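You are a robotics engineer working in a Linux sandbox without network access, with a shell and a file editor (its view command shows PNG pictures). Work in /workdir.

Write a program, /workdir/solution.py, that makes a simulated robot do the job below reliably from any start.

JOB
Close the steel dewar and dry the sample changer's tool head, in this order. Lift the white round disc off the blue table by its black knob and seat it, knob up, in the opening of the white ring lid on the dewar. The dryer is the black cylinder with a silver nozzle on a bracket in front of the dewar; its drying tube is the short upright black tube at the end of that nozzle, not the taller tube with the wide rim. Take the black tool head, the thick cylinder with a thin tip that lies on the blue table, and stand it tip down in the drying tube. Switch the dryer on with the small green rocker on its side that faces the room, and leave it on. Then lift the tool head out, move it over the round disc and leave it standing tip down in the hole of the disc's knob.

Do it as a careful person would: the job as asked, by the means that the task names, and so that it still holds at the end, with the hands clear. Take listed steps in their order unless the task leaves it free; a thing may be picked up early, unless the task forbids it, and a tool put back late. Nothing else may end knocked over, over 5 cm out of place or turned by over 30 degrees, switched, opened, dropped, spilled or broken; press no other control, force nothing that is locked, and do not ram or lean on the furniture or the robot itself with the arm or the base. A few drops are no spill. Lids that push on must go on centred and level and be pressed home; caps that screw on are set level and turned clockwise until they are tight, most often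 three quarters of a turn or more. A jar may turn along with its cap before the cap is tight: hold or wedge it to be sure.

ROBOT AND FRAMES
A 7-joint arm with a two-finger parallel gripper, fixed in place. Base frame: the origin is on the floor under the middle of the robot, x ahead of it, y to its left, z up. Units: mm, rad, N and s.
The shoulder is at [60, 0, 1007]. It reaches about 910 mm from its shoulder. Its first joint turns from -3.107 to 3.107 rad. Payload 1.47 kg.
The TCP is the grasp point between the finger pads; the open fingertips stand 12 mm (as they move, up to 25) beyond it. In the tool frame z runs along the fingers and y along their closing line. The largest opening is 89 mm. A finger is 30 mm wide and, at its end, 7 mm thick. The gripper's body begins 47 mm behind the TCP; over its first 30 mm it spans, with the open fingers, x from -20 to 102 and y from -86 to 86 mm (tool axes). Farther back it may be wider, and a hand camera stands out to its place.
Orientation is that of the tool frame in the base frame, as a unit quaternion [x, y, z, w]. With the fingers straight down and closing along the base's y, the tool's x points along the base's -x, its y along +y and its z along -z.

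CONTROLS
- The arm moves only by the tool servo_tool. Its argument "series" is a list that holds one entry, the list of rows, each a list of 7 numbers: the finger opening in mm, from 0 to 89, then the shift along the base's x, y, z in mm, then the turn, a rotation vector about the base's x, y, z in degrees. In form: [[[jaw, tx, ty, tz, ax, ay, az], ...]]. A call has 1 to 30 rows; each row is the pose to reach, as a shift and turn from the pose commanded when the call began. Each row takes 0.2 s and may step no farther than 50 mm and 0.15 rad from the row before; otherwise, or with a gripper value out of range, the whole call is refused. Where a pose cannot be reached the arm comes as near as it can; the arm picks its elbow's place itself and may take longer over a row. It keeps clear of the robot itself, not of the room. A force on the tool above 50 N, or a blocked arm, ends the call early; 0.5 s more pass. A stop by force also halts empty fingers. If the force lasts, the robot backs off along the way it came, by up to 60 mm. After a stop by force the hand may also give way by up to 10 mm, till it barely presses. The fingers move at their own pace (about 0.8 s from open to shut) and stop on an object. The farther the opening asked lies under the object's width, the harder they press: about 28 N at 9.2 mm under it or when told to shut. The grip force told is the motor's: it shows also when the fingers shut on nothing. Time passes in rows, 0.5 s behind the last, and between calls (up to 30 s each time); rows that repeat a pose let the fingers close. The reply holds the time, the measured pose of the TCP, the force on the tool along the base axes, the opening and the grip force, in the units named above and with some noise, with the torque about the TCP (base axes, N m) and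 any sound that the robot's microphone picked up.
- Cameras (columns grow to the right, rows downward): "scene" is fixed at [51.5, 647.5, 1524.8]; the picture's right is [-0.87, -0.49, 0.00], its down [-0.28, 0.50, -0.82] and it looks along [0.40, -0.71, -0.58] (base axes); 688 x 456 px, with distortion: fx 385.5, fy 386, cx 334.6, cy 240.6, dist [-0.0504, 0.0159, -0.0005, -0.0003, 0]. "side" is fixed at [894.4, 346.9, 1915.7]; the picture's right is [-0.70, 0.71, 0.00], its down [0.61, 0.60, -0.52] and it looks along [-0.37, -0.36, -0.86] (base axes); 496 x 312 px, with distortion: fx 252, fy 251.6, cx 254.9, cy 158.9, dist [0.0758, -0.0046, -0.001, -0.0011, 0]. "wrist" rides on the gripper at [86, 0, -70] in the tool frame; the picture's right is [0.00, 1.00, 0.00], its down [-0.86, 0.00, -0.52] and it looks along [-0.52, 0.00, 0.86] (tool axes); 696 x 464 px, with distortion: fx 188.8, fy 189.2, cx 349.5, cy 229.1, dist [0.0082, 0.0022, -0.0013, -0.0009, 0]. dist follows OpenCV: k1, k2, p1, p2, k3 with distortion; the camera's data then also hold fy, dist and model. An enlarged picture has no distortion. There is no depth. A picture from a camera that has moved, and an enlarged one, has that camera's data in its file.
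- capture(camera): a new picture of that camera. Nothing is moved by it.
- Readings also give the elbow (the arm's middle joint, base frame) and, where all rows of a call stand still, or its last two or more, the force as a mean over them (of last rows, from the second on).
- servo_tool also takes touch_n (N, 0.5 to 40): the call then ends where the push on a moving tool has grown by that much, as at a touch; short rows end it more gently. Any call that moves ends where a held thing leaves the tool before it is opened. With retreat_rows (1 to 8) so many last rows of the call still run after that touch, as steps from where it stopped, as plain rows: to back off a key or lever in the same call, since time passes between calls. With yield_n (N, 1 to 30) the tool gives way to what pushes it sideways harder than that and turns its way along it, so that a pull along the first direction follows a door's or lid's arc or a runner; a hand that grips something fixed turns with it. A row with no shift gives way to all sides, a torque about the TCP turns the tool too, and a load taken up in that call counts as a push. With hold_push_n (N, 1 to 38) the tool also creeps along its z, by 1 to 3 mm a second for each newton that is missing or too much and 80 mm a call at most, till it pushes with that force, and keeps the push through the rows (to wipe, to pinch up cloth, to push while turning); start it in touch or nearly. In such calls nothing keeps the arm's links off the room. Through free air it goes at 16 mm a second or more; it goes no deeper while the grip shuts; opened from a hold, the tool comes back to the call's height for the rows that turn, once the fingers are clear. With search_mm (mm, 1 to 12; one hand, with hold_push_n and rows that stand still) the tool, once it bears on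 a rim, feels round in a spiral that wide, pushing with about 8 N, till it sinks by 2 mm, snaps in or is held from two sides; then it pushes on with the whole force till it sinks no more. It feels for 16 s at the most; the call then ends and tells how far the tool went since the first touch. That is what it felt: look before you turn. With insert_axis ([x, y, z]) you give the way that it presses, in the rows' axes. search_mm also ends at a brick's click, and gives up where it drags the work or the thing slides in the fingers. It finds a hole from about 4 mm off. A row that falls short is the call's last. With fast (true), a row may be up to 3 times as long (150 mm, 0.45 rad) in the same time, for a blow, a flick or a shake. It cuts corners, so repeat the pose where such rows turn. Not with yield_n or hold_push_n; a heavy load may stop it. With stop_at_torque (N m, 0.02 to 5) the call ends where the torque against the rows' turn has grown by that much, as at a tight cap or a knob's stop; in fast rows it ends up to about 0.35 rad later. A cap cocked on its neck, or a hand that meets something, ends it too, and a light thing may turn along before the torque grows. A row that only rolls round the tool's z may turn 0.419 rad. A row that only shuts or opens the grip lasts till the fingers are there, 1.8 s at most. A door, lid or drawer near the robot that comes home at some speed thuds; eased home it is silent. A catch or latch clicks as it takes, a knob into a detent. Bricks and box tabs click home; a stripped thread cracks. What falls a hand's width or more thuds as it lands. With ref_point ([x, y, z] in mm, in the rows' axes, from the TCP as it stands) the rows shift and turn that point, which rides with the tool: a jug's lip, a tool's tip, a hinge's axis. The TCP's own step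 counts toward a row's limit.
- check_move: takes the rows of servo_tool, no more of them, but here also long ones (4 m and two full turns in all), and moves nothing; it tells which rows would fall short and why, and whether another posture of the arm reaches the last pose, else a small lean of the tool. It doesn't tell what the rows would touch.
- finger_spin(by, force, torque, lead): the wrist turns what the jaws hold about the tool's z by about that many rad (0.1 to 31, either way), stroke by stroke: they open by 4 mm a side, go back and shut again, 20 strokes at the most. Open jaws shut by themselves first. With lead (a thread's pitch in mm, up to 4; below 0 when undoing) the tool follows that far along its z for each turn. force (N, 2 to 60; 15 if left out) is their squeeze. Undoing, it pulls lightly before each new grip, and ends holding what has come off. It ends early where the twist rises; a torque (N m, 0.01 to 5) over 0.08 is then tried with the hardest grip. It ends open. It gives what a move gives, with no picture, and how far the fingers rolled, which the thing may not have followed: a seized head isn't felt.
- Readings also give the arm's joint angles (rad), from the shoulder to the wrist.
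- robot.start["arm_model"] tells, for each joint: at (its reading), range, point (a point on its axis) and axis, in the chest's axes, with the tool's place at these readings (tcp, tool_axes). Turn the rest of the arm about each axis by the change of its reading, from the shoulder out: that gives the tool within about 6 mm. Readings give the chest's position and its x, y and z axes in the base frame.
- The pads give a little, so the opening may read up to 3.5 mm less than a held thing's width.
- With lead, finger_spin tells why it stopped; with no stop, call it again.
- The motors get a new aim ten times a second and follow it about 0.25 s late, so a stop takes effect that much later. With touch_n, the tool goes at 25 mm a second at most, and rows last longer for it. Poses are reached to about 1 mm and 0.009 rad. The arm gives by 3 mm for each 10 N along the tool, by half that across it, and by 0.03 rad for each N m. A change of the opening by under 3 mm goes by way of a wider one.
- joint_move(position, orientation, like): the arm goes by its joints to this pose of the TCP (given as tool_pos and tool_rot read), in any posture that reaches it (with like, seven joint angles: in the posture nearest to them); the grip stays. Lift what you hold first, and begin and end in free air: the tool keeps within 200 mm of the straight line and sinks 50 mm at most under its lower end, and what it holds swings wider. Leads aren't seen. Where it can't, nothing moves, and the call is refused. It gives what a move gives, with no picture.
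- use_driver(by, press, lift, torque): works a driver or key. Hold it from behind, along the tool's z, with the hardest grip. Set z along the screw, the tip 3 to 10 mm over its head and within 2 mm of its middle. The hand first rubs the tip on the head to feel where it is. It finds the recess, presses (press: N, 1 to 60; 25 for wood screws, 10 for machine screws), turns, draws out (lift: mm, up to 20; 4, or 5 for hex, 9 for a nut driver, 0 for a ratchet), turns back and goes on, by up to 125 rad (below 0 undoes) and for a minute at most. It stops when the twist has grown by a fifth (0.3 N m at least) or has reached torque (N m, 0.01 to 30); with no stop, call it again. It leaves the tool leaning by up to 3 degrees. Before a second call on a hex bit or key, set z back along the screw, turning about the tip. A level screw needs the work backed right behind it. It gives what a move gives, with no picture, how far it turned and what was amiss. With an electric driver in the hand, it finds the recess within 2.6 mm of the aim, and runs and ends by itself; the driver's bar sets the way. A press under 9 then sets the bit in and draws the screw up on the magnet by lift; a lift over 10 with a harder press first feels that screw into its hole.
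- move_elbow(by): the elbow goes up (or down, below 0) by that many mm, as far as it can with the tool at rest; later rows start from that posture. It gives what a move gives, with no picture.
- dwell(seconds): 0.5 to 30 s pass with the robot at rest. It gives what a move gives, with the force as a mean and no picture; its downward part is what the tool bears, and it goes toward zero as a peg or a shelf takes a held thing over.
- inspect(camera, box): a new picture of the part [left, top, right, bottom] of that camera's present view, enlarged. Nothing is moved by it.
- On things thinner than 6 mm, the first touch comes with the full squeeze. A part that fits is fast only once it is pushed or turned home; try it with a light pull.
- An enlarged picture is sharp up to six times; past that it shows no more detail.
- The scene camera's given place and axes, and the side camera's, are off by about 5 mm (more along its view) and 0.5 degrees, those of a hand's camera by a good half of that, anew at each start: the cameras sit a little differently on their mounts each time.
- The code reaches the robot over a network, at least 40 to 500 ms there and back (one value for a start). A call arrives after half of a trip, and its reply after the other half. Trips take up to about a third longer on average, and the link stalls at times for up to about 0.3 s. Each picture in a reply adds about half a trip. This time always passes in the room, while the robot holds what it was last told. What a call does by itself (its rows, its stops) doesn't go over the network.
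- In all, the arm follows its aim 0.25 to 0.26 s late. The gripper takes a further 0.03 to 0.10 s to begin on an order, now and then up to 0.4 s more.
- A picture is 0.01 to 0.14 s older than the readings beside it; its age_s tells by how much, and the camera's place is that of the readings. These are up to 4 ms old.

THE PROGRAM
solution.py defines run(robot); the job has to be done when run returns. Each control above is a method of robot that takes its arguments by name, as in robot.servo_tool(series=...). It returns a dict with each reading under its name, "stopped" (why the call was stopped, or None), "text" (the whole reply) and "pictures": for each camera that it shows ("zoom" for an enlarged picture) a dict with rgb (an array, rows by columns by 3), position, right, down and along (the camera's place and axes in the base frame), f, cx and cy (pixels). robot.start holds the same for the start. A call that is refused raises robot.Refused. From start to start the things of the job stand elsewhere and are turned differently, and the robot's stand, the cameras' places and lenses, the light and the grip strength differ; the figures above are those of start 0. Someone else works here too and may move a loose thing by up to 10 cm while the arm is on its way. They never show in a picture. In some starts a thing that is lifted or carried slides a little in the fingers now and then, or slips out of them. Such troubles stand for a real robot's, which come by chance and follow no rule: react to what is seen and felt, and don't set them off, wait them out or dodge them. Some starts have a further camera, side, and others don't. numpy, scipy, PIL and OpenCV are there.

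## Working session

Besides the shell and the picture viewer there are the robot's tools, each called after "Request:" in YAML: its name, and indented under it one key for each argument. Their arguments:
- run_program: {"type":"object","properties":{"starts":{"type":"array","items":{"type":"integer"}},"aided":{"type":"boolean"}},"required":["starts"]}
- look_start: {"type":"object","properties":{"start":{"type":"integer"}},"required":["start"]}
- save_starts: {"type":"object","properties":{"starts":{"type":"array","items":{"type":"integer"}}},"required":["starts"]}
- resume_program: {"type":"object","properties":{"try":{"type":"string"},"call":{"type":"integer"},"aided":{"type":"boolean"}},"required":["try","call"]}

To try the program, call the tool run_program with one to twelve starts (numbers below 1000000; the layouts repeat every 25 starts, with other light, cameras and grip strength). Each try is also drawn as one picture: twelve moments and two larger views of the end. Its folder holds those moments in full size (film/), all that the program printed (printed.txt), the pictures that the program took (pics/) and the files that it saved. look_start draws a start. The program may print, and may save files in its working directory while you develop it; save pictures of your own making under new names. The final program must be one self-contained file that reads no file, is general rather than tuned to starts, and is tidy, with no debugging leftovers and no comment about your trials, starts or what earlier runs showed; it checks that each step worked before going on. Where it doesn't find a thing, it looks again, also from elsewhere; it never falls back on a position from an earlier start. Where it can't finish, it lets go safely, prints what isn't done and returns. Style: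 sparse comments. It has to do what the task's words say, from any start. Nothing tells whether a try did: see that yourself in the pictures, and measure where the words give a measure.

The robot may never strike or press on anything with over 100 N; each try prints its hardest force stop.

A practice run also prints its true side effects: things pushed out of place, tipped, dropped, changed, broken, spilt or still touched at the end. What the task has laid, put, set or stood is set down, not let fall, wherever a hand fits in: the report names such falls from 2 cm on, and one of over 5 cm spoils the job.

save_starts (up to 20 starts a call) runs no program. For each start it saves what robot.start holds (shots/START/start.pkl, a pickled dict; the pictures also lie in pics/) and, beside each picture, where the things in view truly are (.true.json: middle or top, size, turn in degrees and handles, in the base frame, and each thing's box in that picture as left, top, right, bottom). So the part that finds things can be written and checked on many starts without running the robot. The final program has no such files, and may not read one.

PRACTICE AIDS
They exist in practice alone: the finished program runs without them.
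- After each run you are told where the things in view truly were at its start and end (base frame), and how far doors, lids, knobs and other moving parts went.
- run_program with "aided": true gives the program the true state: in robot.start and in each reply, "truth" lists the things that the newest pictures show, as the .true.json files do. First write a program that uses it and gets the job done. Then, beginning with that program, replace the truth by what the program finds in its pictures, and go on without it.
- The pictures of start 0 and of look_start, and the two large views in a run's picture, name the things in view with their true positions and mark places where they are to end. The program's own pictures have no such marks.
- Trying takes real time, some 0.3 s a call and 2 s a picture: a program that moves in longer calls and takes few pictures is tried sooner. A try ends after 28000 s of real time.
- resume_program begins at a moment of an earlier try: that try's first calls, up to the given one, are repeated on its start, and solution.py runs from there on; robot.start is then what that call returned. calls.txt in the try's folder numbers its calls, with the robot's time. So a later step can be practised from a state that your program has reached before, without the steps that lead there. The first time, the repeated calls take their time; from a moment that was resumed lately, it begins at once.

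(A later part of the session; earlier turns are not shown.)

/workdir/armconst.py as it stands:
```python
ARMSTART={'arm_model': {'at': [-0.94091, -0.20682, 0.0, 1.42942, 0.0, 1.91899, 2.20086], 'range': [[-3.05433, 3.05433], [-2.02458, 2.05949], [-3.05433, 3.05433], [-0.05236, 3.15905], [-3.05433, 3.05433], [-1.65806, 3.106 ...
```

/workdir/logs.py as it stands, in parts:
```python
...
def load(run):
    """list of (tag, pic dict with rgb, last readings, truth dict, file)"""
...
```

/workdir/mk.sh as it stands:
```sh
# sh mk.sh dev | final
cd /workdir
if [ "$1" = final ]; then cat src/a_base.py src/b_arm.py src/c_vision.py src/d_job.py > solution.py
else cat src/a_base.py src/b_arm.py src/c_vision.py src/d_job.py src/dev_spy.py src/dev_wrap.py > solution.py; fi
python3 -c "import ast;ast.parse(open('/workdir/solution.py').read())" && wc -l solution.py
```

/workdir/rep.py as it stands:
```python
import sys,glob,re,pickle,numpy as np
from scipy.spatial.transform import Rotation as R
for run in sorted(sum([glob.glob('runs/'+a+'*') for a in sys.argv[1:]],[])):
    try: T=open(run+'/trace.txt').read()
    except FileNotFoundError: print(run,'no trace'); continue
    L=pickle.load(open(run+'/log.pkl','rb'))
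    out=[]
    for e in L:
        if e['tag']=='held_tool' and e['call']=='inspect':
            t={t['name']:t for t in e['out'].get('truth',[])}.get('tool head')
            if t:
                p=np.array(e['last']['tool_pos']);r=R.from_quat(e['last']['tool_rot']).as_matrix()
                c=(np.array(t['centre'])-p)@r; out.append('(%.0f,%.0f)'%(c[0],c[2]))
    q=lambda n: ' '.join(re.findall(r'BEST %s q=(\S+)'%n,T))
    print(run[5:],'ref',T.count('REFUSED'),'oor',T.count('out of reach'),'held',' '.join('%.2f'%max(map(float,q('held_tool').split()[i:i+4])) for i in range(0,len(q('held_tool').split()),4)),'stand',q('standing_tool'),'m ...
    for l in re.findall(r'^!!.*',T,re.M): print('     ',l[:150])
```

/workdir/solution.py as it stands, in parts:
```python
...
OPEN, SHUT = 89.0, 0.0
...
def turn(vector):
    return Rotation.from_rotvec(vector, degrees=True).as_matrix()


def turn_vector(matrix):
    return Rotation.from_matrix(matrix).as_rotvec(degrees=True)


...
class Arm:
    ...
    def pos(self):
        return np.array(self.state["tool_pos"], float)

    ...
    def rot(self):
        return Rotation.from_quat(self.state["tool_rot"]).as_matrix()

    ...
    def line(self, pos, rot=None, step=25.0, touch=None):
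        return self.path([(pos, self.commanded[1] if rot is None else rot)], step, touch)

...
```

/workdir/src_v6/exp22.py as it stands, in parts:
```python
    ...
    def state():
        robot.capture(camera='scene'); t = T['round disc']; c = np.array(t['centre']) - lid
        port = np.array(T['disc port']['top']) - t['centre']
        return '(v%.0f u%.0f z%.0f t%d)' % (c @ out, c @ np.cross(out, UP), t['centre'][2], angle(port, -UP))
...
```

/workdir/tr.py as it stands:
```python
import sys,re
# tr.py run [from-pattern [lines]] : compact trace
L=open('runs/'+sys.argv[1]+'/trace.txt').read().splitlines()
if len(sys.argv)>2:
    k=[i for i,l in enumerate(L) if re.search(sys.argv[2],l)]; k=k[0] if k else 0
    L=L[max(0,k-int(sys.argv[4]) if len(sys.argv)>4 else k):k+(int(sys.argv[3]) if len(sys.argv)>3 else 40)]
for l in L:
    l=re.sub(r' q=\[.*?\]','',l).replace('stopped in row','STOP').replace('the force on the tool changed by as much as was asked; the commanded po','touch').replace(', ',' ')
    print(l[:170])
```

Request:
run_program:
  starts: [52,53,54,56,58,60,61,62,64,65,69,72]
  aided: true

```text
start 52: the program ran to its end; ended at 283 s after 137 calls; force stops 0; side effects: none; picture: runs/058_start52/film.png
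truly, at the start (base frame, mm): round disc middle [288.0, 515.0, 815.0], turned -36.0 degrees; ring lid seat top [528.0, 291.0, 1008.0], turned -45.0 degrees; tool head middle [56.0, 724.0, 825.0], turned -45.0 degrees; drying tube top [628.0, -154.0, 882.0], turned -45.0 degrees; disc port top [288.0, 515.0, 786.0], turned -36.0 degrees; ring lid middle [528.0, 291.0, 1005.0], turned -45.0 degrees
truly, at the end (base frame, mm): round disc middle [526.0, 288.0, 1023.0], turned -127.0 degrees; ring lid seat top [527.0, 289.0, 1008.0], turned -43.0 degrees; tool head middle [523.0, 283.0, 1086.0], turned 63.0 degrees; drying tube top [628.0, -154.0, 882.0], turned -45.0 degrees; disc port top [526.0, 288.0, 994.0], turned -127.0 degrees; ring lid middle [527.0, 289.0, 1005.0], turned -43.0 degrees
truly, parts that move: dryer switch turns from 12 (shut) to -12 (open) degrees: 12 at the start, -12 to 12 on the way, -12 at the end; red stop button slides from 0 (shut) to 5 (open) mm: 0 at the start, 0 to 0 on the way, 0 at the end; right mirror knob turns from -150 (shut) to 150 (open) degrees: 40 at the start, 40 to 40 on the way, 40 at the end; yellow cable tag turns from -70 (shut) to 70 (open) degrees: 0 at the start, 0 to 0 on the way, 0 at the end; cream cable tag turns from -70 (shut) to 70 (open) degrees: -0 at the start, -0 to -0 on the way, -0 at the end; left mirror knob turns from -150 (shut) to 150 (open) degrees: 0 at the start, 0 to 0 on the way, 0 at the end; goniometer turntable turns from -16 (shut) to 16 (open) degrees: 0 at the start, 0 to 0 on the way, 0 at the end; scan button slides from 0 (shut) to 3 (open) mm: -0 at the start, -0 to -0 on the way, -0 at the end
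The dewar is closed, the dryer is on and the tool head stands in the disc's knob.

start 53: the program ran to its end; ended at 269 s after 135 calls; force stops 0; side effects: none; picture: runs/058_start53/film.png
truly, at the start (base frame, mm): round disc middle [284.0, 557.0, 815.0], turned -121.0 degrees; ring lid seat top [493.0, 326.0, 1008.0], turned -45.0 degrees; tool head middle [21.0, 760.0, 825.0], turned -45.0 degrees; drying tube top [593.0, -119.0, 882.0], turned -45.0 degrees; disc port top [284.0, 557.0, 786.0], turned -121.0 degrees; ring lid middle [493.0, 326.0, 1005.0], turned -45.0 degrees
truly, at the end (base frame, mm): round disc middle [492.0, 324.0, 1023.0], turned 156.0 degrees; ring lid seat top [492.0, 324.0, 1008.0], turned -46.0 degrees; tool head middle [490.0, 320.0, 1086.0], turned 69.0 degrees; drying tube top [593.0, -119.0, 882.0], turned -45.0 degrees; disc port top [492.0, 324.0, 994.0], turned 156.0 degrees; ring lid middle [492.0, 324.0, 1005.0], turned -46.0 degrees; blue sample puck middle [565.0, 305.0, 862.0], turned -45.0 degrees
truly, parts that move: dryer switch turns from 12 (shut) to -12 (open) degrees: 12 at the start, -12 to 12 on the way, -12 at the end; red stop button slides from 0 (shut) to 5 (open) mm: 0 at the start, 0 to 0 on the way, 0 at the end; yellow cable tag turns from -70 (shut) to 70 (open) degrees: 0 at the start, 0 to 0 on the way, 0 at the end; cream cable tag turns from -70 (shut) to 70 (open) degrees: -0 at the start, -0 to -0 on the way, -0 at the end; goniometer turntable turns from -16 (shut) to 16 (open) degrees: 0 at the start, 0 to 0 on the way, 0 at the end; left mirror knob turns from -150 (shut) to 150 (open) degrees: 0 at the start, 0 to 0 on the way, 0 at the end; scan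 button slides from 0 (shut) to 3 (open) mm: -0 at the start, -0 to -0 on the way, -0 at the end; right mirror knob turns from -150 (shut) to 150 (open) degrees: 40 at the start, 40 to 40 on the way, 40 at the end
The dewar is closed, the dryer is on and the tool head stands in the disc's knob.

start 54: the program ran to its end; ended at 232 s after 111 calls; force stops 0; side effects: none; picture: runs/058_start54/film.png
truly, at the start (base frame, mm): round disc middle [243.0, 647.0, 815.0], turned -149.0 degrees; ring lid seat top [528.0, 361.0, 1008.0], turned -45.0 degrees; tool head middle [56.0, 795.0, 825.0], turned -45.0 degrees; drying tube top [628.0, -84.0, 882.0], turned -45.0 degrees; disc port top [243.0, 647.0, 786.0], turned -149.0 degrees
truly, at the end (base frame, mm): round disc middle [528.0, 361.0, 1023.0], turned 100.0 degrees; ring lid seat top [528.0, 361.0, 1008.0], turned -45.0 degrees; tool head middle [65.0, 833.0, 825.0], turned -31.0 degrees; drying tube top [628.0, -84.0, 882.0], turned -45.0 degrees; disc port top [528.0, 361.0, 994.0], turned 100.0 degrees; left shutter lamp middle [336.0, 869.0, 885.0], turned -45.0 degrees; x-ray lamp middle [363.0, 787.0, 885.0], turned -45.0 degrees; right shutter lamp middle [407.0, 723.0, 885.0], turned -45.0 degrees; lamp lead middle [402.0, 854.0, 809.0]; lamp lead middle [425.0, 800.0, 809.0]; left mirror knob middle [408.0, 921.0, 1039.0], turned to 0.0 degrees (shut -150.0, open 150.0); lamp lead middle [458.0, 759.0, 809.0]
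truly, parts that move: yellow cable tag turns from -70 (shut) to 70 (open) degrees: 0 at the start, 0 to 0 on the way, 0 at the end; dryer switch turns from 12 (shut) to -12 (open) degrees: 12 at the start, 12 to 12 on the way, 12 at the end; red stop button slides from 0 (shut) to 5 (open) mm: 0 at the start, 0 to 0 on the way, 0 at the end; right mirror knob turns from -150 (shut) to 150 (open) degrees: 40 at the start, 40 to 40 on the way, 40 at the end; left mirror knob turns from -150 (shut) to 150 (open) degrees: 0 at the start, 0 to 0 on the way, 0 at the end; goniometer turntable turns from -16 (shut) to 16 (open) degrees: 0 at the start, 0 to 0 on the way, 0 at the end; scan button slides from 0 (shut) to 3 (open) mm: -0 at the start, -0 to -0 on the way, -0 at the end
seat disc: a move was stopped: stopped in row 5: the held thing left the tool; the commanded pose is now the measured one
stand tool in tube: a pose is out of reach
stand tool in tube: a move was stopped: stopped in row 30: the arm was blocked (forearm on something outside); the commanded pose is now the measured one
stand tool in tube: there is no clear way to a pose
stand tool in tube: there is no clear way to a pose
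stand tool in tube: there is no clear way to a pose
stand tool in tube: there is no clear way to a pose
stand tool in tube: there is no clear way to a pose
stand tool in tube: there is no clear way to a pose
stand tool in tube: there is no clear way to a pose
stand tool in tube: there is no clear way to a pose
Not done: stand tool in tube, switch on, stand tool in knob, clear hand

start 56: the program ran to its end; ended at 305 s after 159 calls; force stops 0; side effects: none; picture: runs/058_start56/film.png
truly, at the start (base frame, mm): round disc middle [284.0, 627.0, 815.0], turned -123.0 degrees; ring lid seat top [563.0, 326.0, 1008.0], turned -45.0 degrees; tool head middle [91.0, 760.0, 825.0], turned -45.0 degrees; drying tube top [664.0, -119.0, 882.0], turned -45.0 degrees; disc port top [284.0, 627.0, 786.0], turned -123.0 degrees
truly, at the end (base frame, mm): round disc middle [563.0, 326.0, 1023.0], turned 149.0 degrees; ring lid seat top [563.0, 326.0, 1008.0], turned -45.0 degrees; tool head middle [560.0, 321.0, 1086.0], turned 65.0 degrees; drying tube top [664.0, -119.0, 882.0], turned -45.0 degrees; disc port top [563.0, 326.0, 994.0], turned 149.0 degrees; ring lid middle [563.0, 326.0, 1005.0], turned -45.0 degrees; yellow cable tag middle [445.0, 448.0, 825.0], turned to 0.0 degrees (shut -70.0, open 70.0)
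truly, parts that move: yellow cable tag turns from -70 (shut) to 70 (open) degrees: 0 at the start, 0 to 0 on the way, 0 at the end; dryer switch turns from 12 (shut) to -12 (open) degrees: 12 at the start, -12 to 12 on the way, -12 at the end; red stop button slides from 0 (shut) to 5 (open) mm: 0 at the start, 0 to 0 on the way, 0 at the end; goniometer turntable turns from -16 (shut) to 16 (open) degrees: 0 at the start, 0 to 0 on the way, 0 at the end; left mirror knob turns from -150 (shut) to 150 (open) degrees: 0 at the start, 0 to 0 on the way, 0 at the end; right mirror knob turns from -150 (shut) to 150 (open) degrees: 40 at the start, 40 to 40 on the way, 40 at the end; cream cable tag turns from -70 (shut) to 70 (open) degrees: -0 at the start, -0 to -0 on the way, -0 at the end; scan button slides from 0 (shut) to 3 (open) mm: -0 at the start, -0 to -0 on the way, -0 at the end
seat disc: the knob is not between the fingers
stand tool in knob: the tool head's tip missed the hole
The dewar is closed, the dryer is on and the tool head stands in the disc's knob.

start 58: the program ran to its end; ended at 310 s after 137 calls; force stops 0; side effects: none; picture: runs/058_start58/film.png
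truly, at the start (base frame, mm): round disc middle [478.0, 50.0, 815.0], turned 24.0 degrees; ring lid seat top [479.0, -318.0, 1008.0], turned -90.0 degrees; tool head middle [452.0, 322.0, 825.0], turned -90.0 degrees; drying tube top [235.0, -704.0, 882.0], turned -90.0 degrees; dryer switch middle [197.0, -548.0, 863.0], turned to 12.0 degrees (shut 12.0, open -12.0); disc port top [478.0, 50.0, 786.0], turned 24.0 degrees; ring lid middle [479.0, -318.0, 1005.0], turned -90.0 degrees
truly, at the end (base frame, mm): round disc middle [477.0, -319.0, 1023.0], turned -64.0 degrees; ring lid seat top [477.0, -318.0, 1008.0], turned -89.0 degrees; tool head middle [471.0, -318.0, 1086.0], turned -6.0 degrees; drying tube top [235.0, -704.0, 882.0], turned -90.0 degrees; disc port top [477.0, -319.0, 994.0], turned -64.0 degrees; ring lid middle [477.0, -318.0, 1005.0], turned -89.0 degrees; yellow cable tag middle [481.0, -148.0, 825.0], turned to 0.0 degrees (shut -70.0, open 70.0); small spot lamp middle [698.0, -116.0, 943.0], turned -90.0 degrees
truly, parts that move: dryer switch turns from 12 (shut) to -12 (open) degrees: 12 at the start, -12 to 12 on the way, -12 at the end; yellow cable tag turns from -70 (shut) to 70 (open) degrees: 0 at the start, 0 to 0 on the way, 0 at the end; red stop button slides from 0 (shut) to 5 (open) mm: 0 at the start, 0 to 0 on the way, 0 at the end; right mirror knob turns from -150 (shut) to 150 (open) degrees: 40 at the start, 40 to 40 on the way, 40 at the end; goniometer turntable turns from -16 (shut) to 16 (open) degrees: 0 at the start, 0 to 0 on the way, 0 at the end; left mirror knob turns from -150 (shut) to 150 (open) degrees: 0 at the start, 0 to 0 on the way, 0 at the end; cream cable tag turns from -70 (shut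) to 70 (open) degrees: -0 at the start, -0 to -0 on the way, -0 at the end; scan button slides from 0 (shut) to 3 (open) mm: -0 at the start, -0 to -0 on the way, -0 at the end
The dewar is closed, the dryer is on and the tool head stands in the disc's knob.

start 60: the program ran to its end; ended at 303 s after 139 calls; force stops 0; side effects: none; picture: runs/058_start60/film.png
truly, at the start (base frame, mm): round disc middle [679.0, 184.0, 815.0], turned 111.0 degrees; ring lid seat top [679.0, -168.0, 1008.0], turned -90.0 degrees; tool head middle [652.0, 472.0, 825.0], turned -90.0 degrees; drying tube top [435.0, -554.0, 882.0], turned -90.0 degrees; disc port top [679.0, 184.0, 786.0], turned 111.0 degrees
truly, at the end (base frame, mm): round disc middle [679.0, -169.0, 1023.0], turned 21.0 degrees; ring lid seat top [679.0, -168.0, 1008.0], turned -90.0 degrees; tool head middle [759.0, 598.0, 820.0], turned -116.0 degrees; drying tube top [435.0, -554.0, 882.0], turned -90.0 degrees; disc port top [679.0, -169.0, 994.0], turned 21.0 degrees; x-ray lamp middle [864.0, 250.0, 885.0], turned -90.0 degrees; left shutter lamp middle [902.0, 327.0, 885.0], turned -90.0 degrees; left mirror knob middle [990.0, 312.0, 1039.0], turned to 0.0 degrees (shut -150.0, open 150.0); right shutter lamp middle [849.0, 173.0, 885.0], turned -90.0 degrees
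truly, parts that move: yellow cable tag turns from -70 (shut) to 70 (open) degrees: 0 at the start, 0 to 0 on the way, 0 at the end; dryer switch turns from 12 (shut) to -12 (open) degrees: 12 at the start, 12 to 12 on the way, 12 at the end; red stop button slides from 0 (shut) to 5 (open) mm: 0 at the start, 0 to 0 on the way, 0 at the end; right mirror knob turns from -150 (shut) to 150 (open) degrees: 40 at the start, 40 to 40 on the way, 40 at the end; left mirror knob turns from -150 (shut) to 150 (open) degrees: 0 at the start, 0 to 0 on the way, 0 at the end; cream cable tag turns from -70 (shut) to 70 (open) degrees: -0 at the start, -0 to -0 on the way, -0 at the end; goniometer turntable turns from -16 (shut) to 16 (open) degrees: 0 at the start, 0 to 0 on the way, 0 at the end; scan button slides from 0 (shut) to 3 (open) mm: -0 at the start, -0 to -0 on the way, -0 at the end
seat disc: the knob is not between the fingers
stand tool in tube: a move was stopped: the held thing left the tool; the commanded pose is now the measured one
stand tool in tube: a pose is out of reach
stand tool in tube: a pose is out of reach
stand tool in tube: a pose is out of reach
stand tool in tube: a pose is out of reach
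stand tool in tube: a pose is out of reach
stand tool in tube: a pose is out of reach
stand tool in tube: a pose is out of reach
stand tool in tube: a pose is out of reach
stand tool in tube: a pose is out of reach
Not done: stand tool in tube, switch on, stand tool in knob, clear hand

start 61: the program ran to its end; ended at 298 s after 149 calls; force stops 0; side effects: none; picture: runs/058_start61/film.png
truly, at the start (base frame, mm): round disc middle [647.0, 237.0, 815.0], turned -177.0 degrees; ring lid seat top [629.0, -168.0, 1008.0], turned -90.0 degrees; tool head middle [602.0, 472.0, 825.0], turned -90.0 degrees; drying tube top [385.0, -554.0, 882.0], turned -90.0 degrees; dryer switch middle [347.0, -398.0, 863.0], turned to 12.0 degrees (shut 12.0, open -12.0); disc port top [647.0, 237.0, 786.0], turned -177.0 degrees; ring lid middle [629.0, -168.0, 1005.0], turned -90.0 degrees
truly, at the end (base frame, mm): round disc middle [629.0, -169.0, 1023.0], turned 96.0 degrees; ring lid seat top [629.0, -168.0, 1008.0], turned -90.0 degrees; tool head middle [623.0, -170.0, 1086.0], turned 15.0 degrees; drying tube top [385.0, -554.0, 882.0], turned -90.0 degrees; disc port top [629.0, -169.0, 994.0], turned 96.0 degrees; ring lid middle [629.0, -168.0, 1005.0], turned -90.0 degrees; blue sample puck middle [665.0, -234.0, 862.0], turned -90.0 degrees; yellow cable tag middle [631.0, 2.0, 825.0], turned to 0.0 degrees (shut -70.0, open 70.0)
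truly, parts that move: dryer switch turns from 12 (shut) to -12 (open) degrees: 12 at the start, -12 to 12 on the way, -12 at the end; yellow cable tag turns from -70 (shut) to 70 (open) degrees: 0 at the start, 0 to 0 on the way, 0 at the end; red stop button slides from 0 (shut) to 5 (open) mm: 0 at the start, 0 to 0 on the way, 0 at the end; goniometer turntable turns from -16 (shut) to 16 (open) degrees: 0 at the start, 0 to 0 on the way, 0 at the end; left mirror knob turns from -150 (shut) to 150 (open) degrees: 0 at the start, 0 to 0 on the way, 0 at the end; right mirror knob turns from -150 (shut) to 150 (open) degrees: 40 at the start, 40 to 40 on the way, 40 at the end; cream cable tag turns from -70 (shut) to 70 (open) degrees: -0 at the start, -0 to -0 on the way, -0 at the end; scan button slides from 0 (shut) to 3 (open) mm: -0 at the start, -0 to -0 on the way, -0 at the end
seat disc: the knob is not between the fingers
The dewar is closed, the dryer is on and the tool head stands in the disc's knob.

start 62: the program ran to its end; ended at 279 s after 144 calls; force stops 0; side effects: none; picture: runs/058_start62/film.png
truly, at the start (base frame, mm): round disc middle [677.0, 153.0, 815.0], turned -31.0 degrees; ring lid seat top [679.0, -218.0, 1008.0], turned -90.0 degrees; tool head middle [652.0, 422.0, 825.0], turned -90.0 degrees; drying tube top [435.0, -604.0, 882.0], turned -90.0 degrees; disc port top [677.0, 153.0, 786.0], turned -31.0 degrees
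truly, at the end (base frame, mm): round disc middle [678.0, -218.0, 1023.0], turned -122.0 degrees; ring lid seat top [679.0, -218.0, 1008.0], turned -90.0 degrees; tool head middle [671.0, -219.0, 1086.0], turned 12.0 degrees; drying tube top [435.0, -604.0, 882.0], turned -90.0 degrees; disc port top [678.0, -218.0, 994.0], turned -122.0 degrees; ring lid middle [679.0, -218.0, 1005.0], turned -90.0 degrees; blue sample puck middle [715.0, -284.0, 862.0], turned -90.0 degrees
truly, parts that move: dryer switch turns from 12 (shut) to -12 (open) degrees: 12 at the start, -12 to 12 on the way, -12 at the end; red stop button slides from 0 (shut) to 5 (open) mm: 0 at the start, 0 to 0 on the way, 0 at the end; right mirror knob turns from -150 (shut) to 150 (open) degrees: 40 at the start, 40 to 40 on the way, 40 at the end; left mirror knob turns from -150 (shut) to 150 (open) degrees: 0 at the start, 0 to 0 on the way, 0 at the end; cream cable tag turns from -70 (shut) to 70 (open) degrees: -0 at the start, -0 to -0 on the way, -0 at the end; yellow cable tag turns from -70 (shut) to 70 (open) degrees: 0 at the start, 0 to 0 on the way, 0 at the end; goniometer turntable turns from -16 (shut) to 16 (open) degrees: 0 at the start, 0 to 0 on the way, 0 at the end; scan button slides from 0 (shut) to 3 (open) mm: -0 at the start, -0 to -0 on the way, -0 at the end
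stand tool in knob: the tool head's tip missed the hole
The dewar is closed, the dryer is on and the tool head stands in the disc's knob.

start 64: the program ran to its end; ended at 252 s after 135 calls; force stops 0; side effects: none; picture: runs/058_start64/film.png
truly, at the start (base frame, mm): round disc middle [244.0, 559.0, 815.0], turned 22.0 degrees; ring lid seat top [528.0, 291.0, 1008.0], turned -45.0 degrees; tool head middle [56.0, 724.0, 825.0], turned -45.0 degrees; drying tube top [628.0, -154.0, 882.0], turned -45.0 degrees; disc port top [244.0, 559.0, 786.0], turned 22.0 degrees; ring lid middle [528.0, 291.0, 1005.0], turned -45.0 degrees
truly, at the end (base frame, mm): round disc middle [528.0, 290.0, 1023.0], turned -70.0 degrees; ring lid seat top [528.0, 291.0, 1008.0], turned -45.0 degrees; tool head middle [526.0, 285.0, 1086.0], turned 65.0 degrees; drying tube top [628.0, -154.0, 882.0], turned -45.0 degrees; disc port top [528.0, 290.0, 994.0], turned -70.0 degrees; ring lid middle [528.0, 291.0, 1005.0], turned -45.0 degrees; yellow cable tag middle [409.0, 413.0, 825.0], turned to 0.0 degrees (shut -70.0, open 70.0)
truly, parts that move: yellow cable tag turns from -70 (shut) to 70 (open) degrees: 0 at the start, 0 to 0 on the way, 0 at the end; dryer switch turns from 12 (shut) to -12 (open) degrees: 12 at the start, -12 to 12 on the way, -12 at the end; red stop button slides from 0 (shut) to 5 (open) mm: 0 at the start, 0 to 0 on the way, 0 at the end; right mirror knob turns from -150 (shut) to 150 (open) degrees: 40 at the start, 40 to 40 on the way, 40 at the end; left mirror knob turns from -150 (shut) to 150 (open) degrees: 0 at the start, 0 to 0 on the way, 0 at the end; cream cable tag turns from -70 (shut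) to 70 (open) degrees: -0 at the start, -0 to -0 on the way, -0 at the end; goniometer turntable turns from -16 (shut) to 16 (open) degrees: 0 at the start, 0 to 0 on the way, 0 at the end; scan button slides from 0 (shut) to 3 (open) mm: -0 at the start, -0 to -0 on the way, -0 at the end
The dewar is closed, the dryer is on and the tool head stands in the disc's knob.

start 65: the program ran to its end; ended at 265 s after 136 calls; force stops 0; side effects: none; picture: runs/058_start65/film.png
truly, at the start (base frame, mm): round disc middle [219.0, 515.0, 815.0], turned -140.0 degrees; ring lid seat top [493.0, 255.0, 1008.0], turned -45.0 degrees; tool head middle [21.0, 689.0, 825.0], turned -45.0 degrees; drying tube top [593.0, -190.0, 882.0], turned -45.0 degrees; dryer switch middle [456.0, -107.0, 863.0], turned to 12.0 degrees (shut 12.0, open -12.0); disc port top [219.0, 515.0, 786.0], turned -140.0 degrees
truly, at the end (base frame, mm): round disc middle [492.0, 253.0, 1023.0], turned 127.0 degrees; ring lid seat top [492.0, 253.0, 1008.0], turned -45.0 degrees; tool head middle [488.0, 248.0, 1086.0], turned 62.0 degrees; drying tube top [593.0, -190.0, 882.0], turned -45.0 degrees; dryer switch middle [456.0, -107.0, 863.0], turned to -12.0 degrees (shut 12.0, open -12.0); disc port top [492.0, 253.0, 994.0], turned 127.0 degrees; ring lid middle [492.0, 253.0, 1005.0], turned -45.0 degrees; green sample puck middle [511.0, 330.0, 862.0], turned -45.0 degrees
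truly, parts that move: dryer switch turns from 12 (shut) to -12 (open) degrees: 12 at the start, -12 to 12 on the way, -12 at the end; red stop button slides from 0 (shut) to 5 (open) mm: 0 at the start, 0 to 0 on the way, 0 at the end; goniometer turntable turns from -16 (shut) to 16 (open) degrees: 0 at the start, 0 to 0 on the way, 0 at the end; right mirror knob turns from -150 (shut) to 150 (open) degrees: 40 at the start, 40 to 40 on the way, 40 at the end; left mirror knob turns from -150 (shut) to 150 (open) degrees: 0 at the start, 0 to 0 on the way, 0 at the end; cream cable tag turns from -70 (shut) to 70 (open) degrees: -0 at the start, -0 to -0 on the way, -0 at the end; yellow cable tag turns from -70 (shut) to 70 (open) degrees: 0 at the start, 0 to 0 on the way, 0 at the end; scan button slides from 0 (shut) to 3 (open) mm: -0 at the start, -0 to -0 on the way, -0 at the end
The dewar is closed, the dryer is on and the tool head stands in the disc's knob.

start 69: the program ran to its end; ended at 296 s after 137 calls; force stops 0; side effects: none; picture: runs/058_start69/film.png
truly, at the start (base frame, mm): round disc middle [451.0, 119.0, 815.0], turned 174.0 degrees; ring lid seat top [429.0, -268.0, 1008.0], turned -90.0 degrees; tool head middle [402.0, 372.0, 825.0], turned -90.0 degrees; drying tube top [185.0, -654.0, 882.0], turned -90.0 degrees; disc port top [451.0, 119.0, 786.0], turned 174.0 degrees; right shutter lamp middle [599.0, 74.0, 885.0], turned -90.0 degrees; x-ray lamp middle [614.0, 150.0, 885.0], turned -90.0 degrees; small spot lamp middle [648.0, -66.0, 943.0], turned -90.0 degrees; ring lid middle [429.0, -268.0, 1005.0], turned -90.0 degrees; spot lamp lead middle [599.0, -41.0, 883.0]; right mirror knob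 middle [745.0, -4.0, 1033.0], turned to 40.0 degrees (shut -150.0, open 150.0); cream cable tag middle [418.0, -104.0, 834.0], turned to -0.0 degrees (shut -70.0, open 70.0); left mirror knob middle [740.0, 212.0, 1039.0], turned to 0.0 degrees (shut -150.0, open 150.0); yellow cable tag middle [431.0, -98.0, 825.0], turned to 0.0 degrees (shut -70.0, open 70.0); left shutter lamp middle [652.0, 227.0, 885.0], turned -90.0 degrees
truly, at the end (base frame, mm): round disc middle [431.0, -269.0, 1023.0], turned 87.0 degrees; ring lid seat top [431.0, -269.0, 1008.0], turned -90.0 degrees; tool head middle [428.0, -268.0, 1086.0], turned -5.0 degrees; drying tube top [185.0, -654.0, 882.0], turned -90.0 degrees; disc port top [431.0, -269.0, 994.0], turned 87.0 degrees; ring lid middle [431.0, -269.0, 1005.0], turned -90.0 degrees; green sample puck middle [495.0, -228.0, 862.0], turned -90.0 degrees; cream cable tag middle [418.0, -104.0, 834.0], turned to -0.0 degrees (shut -70.0, open 70.0); yellow cable tag middle [431.0, -98.0, 825.0], turned to 0.0 degrees (shut -70.0, open 70.0); small spot lamp middle [648.0, -66.0, 943.0], turned -90.0 degrees
truly, parts that move: right mirror knob turns from -150 (shut) to 150 (open) degrees: 40 at the start, 40 to 40 on the way, 40 at the end; cream cable tag turns from -70 (shut) to 70 (open) degrees: -0 at the start, -0 to -0 on the way, -0 at the end; left mirror knob turns from -150 (shut) to 150 (open) degrees: 0 at the start, 0 to 0 on the way, 0 at the end; yellow cable tag turns from -70 (shut) to 70 (open) degrees: 0 at the start, 0 to 0 on the way, 0 at the end; dryer switch turns from 12 (shut) to -12 (open) degrees: 12 at the start, -12 to 12 on the way, -12 at the end; red stop button slides from 0 (shut) to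 5 (open) mm: 0 at the start, 0 to 0 on the way, 0 at the end; goniometer turntable turns from -16 (shut) to 16 (open) degrees: 0 at the start, 0 to 0 on the way, 0 at the end; scan button slides from 0 (shut) to 3 (open) mm: -0 at the start, -0 to -0 on the way, -0 at the end
The dewar is closed, the dryer is on and the tool head stands in the disc's knob.

start 72: the program ran to its end; ended at 313 s after 152 calls; force stops 0; side effects: none; picture: runs/058_start72/film.png
truly, at the start (base frame, mm): round disc middle [255.0, 583.0, 815.0], turned -31.0 degrees; ring lid seat top [528.0, 291.0, 1008.0], turned -45.0 degrees; tool head middle [56.0, 724.0, 825.0], turned -45.0 degrees; drying tube top [628.0, -154.0, 882.0], turned -45.0 degrees; disc port top [255.0, 583.0, 786.0], turned -31.0 degrees
truly, at the end (base frame, mm): round disc middle [527.0, 289.0, 1023.0], turned -109.0 degrees; ring lid seat top [527.0, 289.0, 1008.0], turned -42.0 degrees; tool head middle [523.0, 283.0, 1086.0], turned 62.0 degrees; drying tube top [628.0, -154.0, 882.0], turned -45.0 degrees; disc port top [527.0, 289.0, 994.0], turned -109.0 degrees; ring lid middle [527.0, 289.0, 1005.0], turned -42.0 degrees; blue sample puck middle [600.0, 270.0, 862.0], turned -45.0 degrees
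truly, parts that move: yellow cable tag turns from -70 (shut) to 70 (open) degrees: 0 at the start, 0 to 0 on the way, 0 at the end; dryer switch turns from 12 (shut) to -12 (open) degrees: 12 at the start, -12 to 12 on the way, -12 at the end; red stop button slides from 0 (shut) to 5 (open) mm: 0 at the start, 0 to 0 on the way, 0 at the end; goniometer turntable turns from -16 (shut) to 16 (open) degrees: 0 at the start, 0 to 0 on the way, 0 at the end; right mirror knob turns from -150 (shut) to 150 (open) degrees: 40 at the start, 40 to 40 on the way, 40 at the end; cream cable tag turns from -70 (shut) to 70 (open) degrees: -0 at the start, -0 to -0 on the way, -0 at the end; left mirror knob turns from -150 (shut) to 150 (open) degrees: 0 at the start, 0 to 0 on the way, 0 at the end; scan button slides from 0 (shut) to 3 (open) mm: -0 at the start, -0 to -0 on the way, -0 at the end
seat disc: the knob is not between the fingers
The dewar is closed, the dryer is on and the tool head stands in the disc's knob.
```

```bash
cd /workdir; python3 rep.py 058 | cut -c1-170 | uniq; grep -n "take_lying_tool" -A60 runs/058_start54/trace.txt | grep -v BEST | cut -c1-230 | head -60
```

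```text
058_start52 ref 0 oor 0 held 0.98 0.98 0.90 stand 0.94 0.95 0.78 meas min 0.69 (20,11) (20,10) (20,3)
058_start53 ref 0 oor 0 held 0.98 0.97 0.91 stand 0.86 0.86 0.78 meas min 0.69 (19,10) (22,10) (19,1)
058_start54 ref 10 oor 2 held  stand  meas min 0.71
      !! seat_disc after call 34: a move was stopped: stopped in row 5: the held thing left the tool; the commanded pose is now the measured one
      !! stand_tool after call 80: a pose is out of reach
      !! stand_tool after call 84: a move was stopped: stopped in row 30: the arm was blocked (forearm on something outside); the commanded pose is now the 
      !! stand_tool after call 86: there is no clear way to a pose
      !! stand_tool after call 88: there is no clear way to a pose
      !! stand_tool after call 90: there is no clear way to a pose
      !! stand_tool after call 92: there is no clear way to a pose
      !! stand_tool after call 94: there is no clear way to a pose
      !! stand_tool after call 96: there is no clear way to a pose
      !! stand_tool after call 98: there is no clear way to a pose
      !! stand_tool after call 100: there is no clear way to a pose
058_start56 ref 0 oor 0 held 0.98 0.97 0.84 0.97 stand 0.86 0.88 0.73 meas min 0.00 (19,9) (19,10) (20,3) (19,3)
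      !! seat_disc after call 28: the knob is not between the fingers
      !! stand_tool after call 139: the tool head's tip missed the hole
058_start58 ref 0 oor 0 held 0.98 0.97 0.93 stand 0.88 0.88 0.81 meas min 0.71 (21,10) (21,10) (19,3)
058_start60 ref 0 oor 9 held 0.98 stand  meas min 0.00 (19,10)
      !! seat_disc after call 28: the knob is not between the fingers
      !! stand_tool after call 79: a move was stopped: the held thing left the tool; the commanded pose is now the measured one
      !! stand_tool after call 86: a pose is out of reach
      !! stand_tool after call 92: a pose is out of reach
      !! stand_tool after call 98: a pose is out of reach
      !! stand_tool after call 104: a pose is out of reach
      !! stand_tool after call 110: a pose is out of reach
      !! stand_tool after call 116: a pose is out of reach
      !! stand_tool after call 122: a pose is out of reach
      !! stand_tool after call 128: a pose is out of reach
      !! stand_tool after call 134: a pose is out of reach
058_start61 ref 0 oor 0 held 0.97 0.90 0.90 stand 0.89 0.91 0.75 meas min 0.00 (18,9) (21,11) (23,5)
      !! seat_disc after call 28: the knob is not between the fingers
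058_start62 ref 0 oor 0 held 0.98 0.97 0.83 0.90 stand 0.88 0.86 0.80 meas min 0.71 (21,9) (21,10) (19,1) (20,1)
      !! stand_tool after call 124: the tool head's tip missed the hole
058_start64 ref 0 oor 0 held 0.98 0.89 0.93 stand 0.84 0.86 0.77 meas min 0.73 (18,11) (37,-32) (20,3)
058_start65 ref 0 oor 0 held 0.98 1.00 0.93 stand 0.88 0.86 0.80 meas min 0.71 (19,8) (26,5) (27,0)
058_start69 ref 0 oor 0 held 0.98 0.93 0.84 stand 0.86 0.86 0.77 meas min 0.68 (19,11) (19,10) (19,4)
058_start72 ref 0 oor 0 held 0.97 0.92 0.93 stand 0.86 0.86 0.73 meas min 0.00 (20,10) (28,1) (26,5)
      !! seat_disc after call 28: the knob is not between the fingers
96:>> take_lying_tool
97->> locate
98-#68 joint t=136 p=[119.4, 708.1, 1116.2] F=[-0.5, 0.6, -0.1] o=88.8 q=[1.46, 0.38, 0.04, 1.38, -0.02, 0.78, 0.01]  
99-#69 capture locate | round disc [528.0, 361.0, 1023.0] t0 y100.0 | tool head [56.0, 795.0, 825.0] t83 y-45.0
100-#70 inspect measure-head | round disc [528.0, 361.0, 1023.0] t0 y100.0 | tool head [56.0, 795.0, 825.0] t83 y-45.0
102-#71 joint t=146 p=[49.2, 625.4, 1159.6] F=[0.0, -0.3, 0.8] o=88.8 q=[1.58, 0.36, 0.05, 1.1, -0.09, 1.41, 0.28]  
103-#72 servo t=149 p=[47.5, 714.4, 929.5] F=[0.2, -0.1, 0.6] o=88.8 q=[1.59, 0.69, 0.03, 1.25, -0.1, 0.93, 0.31]  
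104-#73 inspect measure-head | round disc [528.0, 361.0, 1023.0] t0 y100.0 | tool head [56.0, 795.0, 825.0] t83 y-45.0
106-#74 servo t=150 p=[48.8, 758.8, 886.9] F=[0.1, -0.1, 0.5] o=88.8 q=[1.59, 0.95, 0.03, 0.93, -0.1, 0.99, 0.3]  
107-#75 servo t=154 p=[52.6, 774.1, 829.4] F=[0.2, 0.4, -0.3] o=88.8 q=[1.58, 1.11, 0.03, 0.8, -0.1, 0.95, 0.3]  
108-#76 inspect measure-head | round disc [528.0, 361.0, 1023.0] t0 y100.0 | tool head [56.0, 795.0, 825.0] t83 y-45.0
110-#77 servo t=156 p=[52.6, 774.1, 829.5] F=[-0.1, -0.2, 0.3] o=29.2 q=[1.58, 1.11, 0.03, 0.8, -0.1, 0.96, 0.3]  
111-#78 servo t=157 p=[52.3, 774.4, 836.6] F=[-0.8, 0.9, -5.0] o=29.2 q=[1.58, 1.1, 0.03, 0.8, -0.1, 0.96, 0.3]  
112-#79 dwell t=158 p=[52.4, 774.5, 836.8] F=[-0.4, -0.4, -3.3] o=29.2 q=[1.58, 1.1, 0.03, 0.8, -0.1, 0.96, 0.3]  
113->> roll_tool
114-#80 servo t=160 p=[85.7, 793.9, 841.5] F=[-0.5, -0.9, -4.5] o=29.2 q=[1.48, 1.29, 0.11, 0.46, 0.0, 1.08, 0.26]  ['out of reach, approached as far as the arm can: row 4 (row 4: the arm is stretched; short by 10.0 mm and 0.052 r
115-!! stand_tool after call 80: a pose is out of reach
116->> recover
117-#81 dwell t=162 p=[85.7, 794.1, 841.9] F=[-0.3, 0.1, -4.1] o=29.2 q=[1.48, 1.29, 0.11, 0.46, 0.0, 1.08, 0.26]  
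118->> stand_tool
119->> carry_tool
120-#82 joint_move REFUSED it found no way there; nothing moved
121-#83 servo t=170 p=[-33.2, 774.8, 847.1] F=[0.5, 1.5, 1.0] o=29.4 q=[1.21, 1.21, 0.59, 0.95, 0.64, 0.87, 0.37]  
122-#84 servo t=176 p=[18.2, 807.1, 908.0] F=[4.2, 1.7, 10.3] o=29.4 q=[0.88, 1.34, 1.1, 1.24, 1.4, 0.44, 0.17] stopped in row 30: the arm was blocked (forearm on something outside); the commanded pose  
123-!! stand_tool after call 84: a move was stopped: stopped in row 30: the arm was blocked (forearm on something outside); the commanded pose is now the measured one
124->> recover
125-#85 dwell t=178 p=[18.3, 807.5, 907.5] F=[-0.6, -0.5, -2.6] o=29.4 q=[0.88, 1.33, 1.1, 1.24, 1.4, 0.44, 0.17]  
126->> stand_tool
127->> carry_tool
128-#86 joint_move REFUSED it found no way there; nothing moved
129-!! stand_tool after call 86: there is no clear way to a pose
130->> recover
131-#87 dwell t=180 p=[18.0, 807.5, 907.8] F=[0.2, 0.4, -4.0] o=29.4 q=[0.88, 1.33, 1.1, 1.24, 1.4, 0.44, 0.17]  
132->> stand_tool
133->> carry_tool
134-#88 joint_move REFUSED it found no way there; nothing moved
135-!! stand_tool after call 88: there is no clear way to a pose
136->> recover
137-#89 dwell t=183 p=[18.0, 807.4, 907.8] F=[-0.4, 0.2, -4.5] o=29.4 q=[0.88, 1.33, 1.1, 1.24, 1.4, 0.44, 0.17]  
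138->> stand_tool
139->> carry_tool
140-#90 joint_move REFUSED it found no way there; nothing moved
141-!! stand_tool after call 90: there is no clear way to a pose
142->> recover
143-#91 dwell t=185 p=[18.0, 807.4, 908.0] F=[0.3, 0.0, -3.2] o=29.4 q=[0.88, 1.33, 1.1, 1.24, 1.4, 0.44, 0.17]  
144->> stand_tool
145->> carry_tool
146-#92 joint_move REFUSED it found no way there; nothing moved
147-!! stand_tool after call 92: there is no clear way to a pose
148->> recover
149-#93 dwell t=187 p=[18.2, 807.4, 907.6] F=[0.2, -0.1, -3.3] o=29.4 q=[0.88, 1.33, 1.1, 1.24, 1.4, 0.44, 0.17]  
150->> stand_tool
151->> carry_tool
152-#94 joint_move REFUSED it found no way there; nothing moved
153-!! stand_tool after call 94: there is no clear way to a pose
154->> recover
155-#95 dwell t=190 p=[18.2, 807.5, 907.7] F=[-1.1, 0.1, -3.3] o=29.4 q=[0.88, 1.33, 1.1, 1.24, 1.4, 0.44, 0.17]  
156->> stand_tool
```

```bash
cd /workdir && python3 tr.py 058_start60 roll_tool 34 6 | grep -v "BEST held"
```

```text
#69 servo t=144 p=[635.6 460.4 829.8] F=[0.4 -0.3 -0.1] o=88.9  
#70 inspect measure-head | round disc [679.0 -169.0 1023.0] t0 y21.0 | tool head [652.0 472.0 825.0] t83 y-90.0
      BEST measure q=0.80 [692.6 496.0 815.4] tilt 82.8 az 32
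#71 servo t=146 p=[635.5 460.4 830.0] F=[0.8 0.5 0.6] o=29.3  
#72 servo t=147 p=[635.9 460.2 836.7] F=[0.3 -0.3 -3.3] o=29.3  
#73 dwell t=148 p=[636.0 460.5 837.0] F=[-0.4 0.0 -3.8] o=29.3  
>> roll_tool
#74 servo t=150 p=[694.2 446.9 845.1] F=[0.3 0.8 -4.8] o=29.3  
#75 dwell t=151 p=[694.3 446.6 845.2] F=[0.3 0.1 -3.7] o=29.3  
#76 inspect held_tool | round disc [679.0 -169.0 1023.0] t0 y21.0 | tool head [713.0 455.0 840.0] t82 y169.0
#77 joint t=154 p=[694.2 446.3 855.2] F=[0.2 -0.1 -4.1] o=29.3  
#78 joint t=156 p=[693.6 446.0 879.1] F=[-0.5 -0.2 -4.1] o=29.3  
#79 joint t=159 p=[693.5 446.3 938.0] F=[0.0 -0.3 0.2] o=0.1 the held thing left the tool; the commanded pose is now the measured one ['heard: thud']
!! stand_tool after call 79: a move was stopped: the held thing left the tool; the commanded pose is now the measured one
>> recover
#80 dwell t=161 p=[693.4 446.3 937.8] F=[1.1 0.3 -0.7] o=0.1  
#81 servo t=162 p=[693.4 446.3 937.8] F=[0.6 0.5 -0.2] o=88.7  
#82 servo t=164 p=[676.5 399.3 936.1] F=[0.1 0.0 -0.6] o=88.7  
>> stand_tool
>> take_lying_tool
>> locate
#83 servo t=167 p=[675.3 399.7 1160.1] F=[-0.4 0.2 0.4] o=88.7  
#84 joint t=170 p=[617.1 436.0 1115.9] F=[0.2 -0.8 0.5] o=88.7  
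#85 capture locate | round disc [679.0 -169.0 1023.0] t0 y21.0 | tool head [759.0 598.0 820.0] t83 y-116.0
#86 inspect measure-head | round disc [679.0 -169.0 1023.0] t0 y21.0 | tool head [759.0 598.0 820.0] t83 y-116.0
      BEST measure q=0.66 [801.0 570.1 815.4] tilt 83.1 az -28
!! stand_tool after call 86: a pose is out of reach
>> recover
#87 dwell t=179 p=[617.1 436.0 1115.5] F=[0.3 0.4 -0.3] o=88.7  
#88 servo t=180 p=[617.1 436.0 1115.5] F=[0.6 0.3 -0.5] o=88.7  
#89 servo t=182 p=[594.6 418.1 1155.9] F=[-0.4 -0.1 -1.0] o=88.7  
>> stand_tool
>> take_lying_tool
>> locate
#90 joint t=185 p=[654.1 456.1 1115.9] F=[-0.3 0.8 0.8] o=88.7  
#91 capture locate | round disc [679.0 -169.0 1023.0] t0 y21.0 | tool head [759.0 598.0 820.0] t83 y-116.0
```

```bash
cd /workdir && python3 - <<'EOF'
import pickle,numpy as np
L=pickle.load(open('runs/058_start60/log.pkl','rb'))
for k in (77,78,79): print(L[k]['kw'], L[k]['out']['joint angles'], L[k]['out']['gripper_force'], L[k]['out']['t'])
print(L[79]['out']['text'])
EOF
cat > src/exp25.py <<'EOF'

def _run(robot):
    arm = Arm(robot); arm.jaw = SHUT
    goal = np.array(GOAL['position']), Rotation.from_quat(GOAL['orientation']).as_matrix()
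    p0, r0 = arm.pos, arm.rot; tw = turn_vector(goal[1] @ r0.T); N = 10
    for k in range(1, N + 1):
        st = arm.line(p0 + (goal[0] - p0) * k / N, turn(tw * k / N) @ r0)
        print(k, arm.state['t'], arm.pos.round(), 'g', (-arm.rot[2]).round(2), arm.opening, arm.state['gripper_force'], arm.state['ft_force'], arm.state['ft_torque'], st or '')
        if st: break
EOF
sh mk.sh dev; cat armconst.py >> solution.py; python3 - <<'EOF' >> /workdir/solution.py
import pickle
print('GOAL =', pickle.load(open('/workdir/runs/058_start60/log.pkl','rb'))[79]['kw'])
EOF
cat src/exp25.py >> solution.py
```

```text
{'position': [693.6318823058803, 446.19037798788156, 855.0], 'orientation': [0.9502478628748723, 0.022854099563066915, 0.041674966543521076, -0.3078471802672483], 'like': [0.4601541730484762, 1.0022011324824114, 0.07533878368259998, 1.0146767265519432, 0.6167422832061981, 0.8425531929410868, 0.08813198902632938]} [0.469, 1.005, 0.056, 1.009, 0.635, 0.85, 0.079] 27.8 154.5
{'position': [693.6318823058803, 446.19037798788156, 879.0], 'orientation': [0.8639336551053726, -0.11620465518415038, -0.011916345733568713, -0.4898705118642701], 'like': [0.3750675498038571, 0.9268310691057434, 0.11602845587182795, 1.207573405205322, 1.2079877697703258, 0.8072026341551132, -0.12077000137618395]} [0.38, 0.927, 0.108, 1.206, 1.208, 0.812, -0.119] 28.0 156.4
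{'position': [693.6318823058803, 446.19037798788156, 937.0], 'orientation': [-0.6165400646152626, 0.3200446849628307, 0.0947174675368991, 0.7130766786921633], 'like': [0.34041456995512226, 0.8352587441771636, 0.11502222162183252, 1.4831844276625272, 2.1273351926997086, 1.0161204665843526, -0.3440213393886052]} [0.316, 0.836, 0.15, 1.484, 2.117, 1.002, -0.358] 22.7 158.9
t: 158.9
tool_pos: [693.5, 446.3, 938.0]
tool_rot: [-0.616, 0.319, 0.093, 0.714]
ft_force: [0.0, -0.3, 0.2]
ft_torque: [0.0, 0.01, 0.0]
opening: 0.1
gripper_force: 22.7
joint angles: [0.316, 0.836, 0.15, 1.484, 2.117, 1.002, -0.358]
elbow: [296.4, 84.6, 1163.2]
chest position: [-0.2, 0.2, 1006.8]
chest axes: [[1.0, 0.0, 0.0], [0.0, 1.0, 0.0], [0.0, 0.0, 1.0]]
heard: thud
stopped: the held thing left the tool; the commanded pose is now the measured one
1045 solution.py
```

Request:
resume_program:
  try: "058_start60"
  call: 78
  aided: true

```text
start 60: the program ran to its end; ended at 168 s after 10 calls; force stops 0; side effects: tool head is still touched; picture: runs/059_start60/film.png
truly, at the start (base frame, mm): round disc middle [679.0, 184.0, 815.0], turned 111.0 degrees; ring lid seat top [679.0, -168.0, 1008.0], turned -90.0 degrees; tool head middle [652.0, 472.0, 825.0], turned -90.0 degrees; drying tube top [435.0, -554.0, 882.0], turned -90.0 degrees; disc port top [679.0, 184.0, 786.0], turned 111.0 degrees
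truly, at the end (base frame, mm): round disc middle [679.0, -169.0, 1023.0], turned 21.0 degrees; ring lid seat top [679.0, -168.0, 1008.0], turned -90.0 degrees; tool head middle [715.0, 451.0, 926.0], turned 89.0 degrees; drying tube top [435.0, -554.0, 882.0], turned -90.0 degrees; disc port top [679.0, -169.0, 994.0], turned 21.0 degrees; left shutter lamp middle [902.0, 327.0, 885.0], turned -90.0 degrees; x-ray lamp middle [864.0, 250.0, 885.0], turned -90.0 degrees; right shutter lamp middle [849.0, 173.0, 885.0], turned -90.0 degrees; lamp lead middle [938.0, 269.0, 809.0]; left mirror knob middle [990.0, 312.0, 1039.0], turned to 0.0 degrees (shut -150.0, open 150.0); lamp lead middle [916.0, 215.0, 809.0]; scan button middle [1038.0, 650.0, 863.0], slid to -0.0 (shut 0.0, open 3.0); spot lamp lead middle [849.0, 59.0, 883.0]
truly, parts that move: yellow cable tag turns from -70 (shut) to 70 (open) degrees: 0 at the start, 0 to 0 on the way, 0 at the end; right mirror knob turns from -150 (shut) to 150 (open) degrees: 40 at the start, 40 to 40 on the way, 40 at the end; goniometer turntable turns from -16 (shut) to 16 (open) degrees: 0 at the start, 0 to 0 on the way, 0 at the end; red stop button slides from 0 (shut) to 5 (open) mm: 0 at the start, 0 to 0 on the way, 0 at the end; left mirror knob turns from -150 (shut) to 150 (open) degrees: 0 at the start, 0 to 0 on the way, 0 at the end; scan button slides from 0 (shut) to 3 (open) mm: -0 at the start, -0 to -0 on the way, -0 at the end
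1 160.0 [694. 446. 884.] g [0.18 0.87 0.46] 29.2 27.9 [0.2, -0.1, -3.7] [-0.03, -0.08, 0.03] 
2 160.8 [693. 446. 891.] g [0.22 0.88 0.42] 29.2 27.9 [-0.6, 1.5, -3.6] [-0.04, -0.12, -0.03] 
3 161.6 [694. 446. 897.] g [0.26 0.9  0.35] 29.2 28.1 [-0.4, -0.4, -4.5] [-0.02, -0.05, 0.01] 
4 162.6 [693. 447. 902.] g [0.31 0.9  0.3 ] 29.2 27.7 [0.8, 0.3, -3.9] [-0.05, -0.08, 0.0] 
5 163.5 [694. 446. 907.] g [0.36 0.9  0.24] 29.2 27.9 [-0.4, -0.4, -4.0] [-0.04, -0.07, 0.02] 
6 164.3 [694. 445. 914.] g [0.4  0.9  0.18] 29.2 28.1 [-0.3, 0.8, -4.3] [-0.03, -0.08, 0.01] 
7 165.1 [694. 446. 920.] g [0.44 0.89 0.12] 29.2 27.7 [0.0, 0.6, -3.7] [-0.03, -0.08, -0.02] 
8 165.9 [694. 445. 926.] g [0.49 0.87 0.07] 29.2 27.4 [0.6, -1.0, -4.5] [-0.05, -0.04, 0.02] 
9 166.7 [694. 445. 930.] g [0.53 0.85 0.01] 29.2 28.2 [0.9, -0.7, -5.0] [-0.06, -0.09, -0.01] 
10 167.6 [694. 445. 937.] g [ 0.58  0.82 -0.03] 29.2 27.7 [0.2, -0.9, -4.2] [-0.03, -0.05, -0.05]
```

```bash
cd /workdir && cat > src/exp26.py <<'EOF'

def _run(robot):
    o = robot.joint_move(**GOAL)
    print(o['t'], o['tool_pos'], o['opening'], o['gripper_force'], o['stopped'])
EOF
sh mk.sh dev; cat armconst.py >> solution.py; python3 - <<'EOF' >> /workdir/solution.py
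import pickle
print('GOAL =', pickle.load(open('/workdir/runs/058_start60/log.pkl','rb'))[79]['kw'])
EOF
cat src/exp26.py >> solution.py
```

```text
1045 solution.py
```

Request:
resume_program:
  try: "058_start60"
  call: 78
  aided: true

```text
start 60: the program ran to its end; ended at 161 s after 1 calls; force stops 0; side effects: tool head is still touched; picture: runs/060_start60/film.png
truly, at the start (base frame, mm): round disc middle [679.0, 184.0, 815.0], turned 111.0 degrees; ring lid seat top [679.0, -168.0, 1008.0], turned -90.0 degrees; tool head middle [652.0, 472.0, 825.0], turned -90.0 degrees; drying tube top [435.0, -554.0, 882.0], turned -90.0 degrees; disc port top [679.0, 184.0, 786.0], turned 111.0 degrees
truly, at the end (base frame, mm): round disc middle [679.0, -169.0, 1023.0], turned 21.0 degrees; ring lid seat top [679.0, -168.0, 1008.0], turned -90.0 degrees; tool head middle [716.0, 451.0, 925.0], turned 93.0 degrees; drying tube top [435.0, -554.0, 882.0], turned -90.0 degrees; disc port top [679.0, -169.0, 994.0], turned 21.0 degrees; left shutter lamp middle [902.0, 327.0, 885.0], turned -90.0 degrees; x-ray lamp middle [864.0, 250.0, 885.0], turned -90.0 degrees; right shutter lamp middle [849.0, 173.0, 885.0], turned -90.0 degrees; lamp lead middle [938.0, 269.0, 809.0]; left mirror knob middle [990.0, 312.0, 1039.0], turned to 0.0 degrees (shut -150.0, open 150.0); lamp lead middle [916.0, 215.0, 809.0]; scan button middle [1038.0, 650.0, 863.0], slid to -0.0 (shut 0.0, open 3.0); spot lamp lead middle [849.0, 59.0, 883.0]
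truly, parts that move: left mirror knob turns from -150 (shut) to 150 (open) degrees: 0 at the start, 0 to 0 on the way, 0 at the end; scan button slides from 0 (shut) to 3 (open) mm: -0 at the start, -0 to -0 on the way, -0 at the end
161.0 [694.3, 446.2, 937.2] 29.2 28.0 None
```

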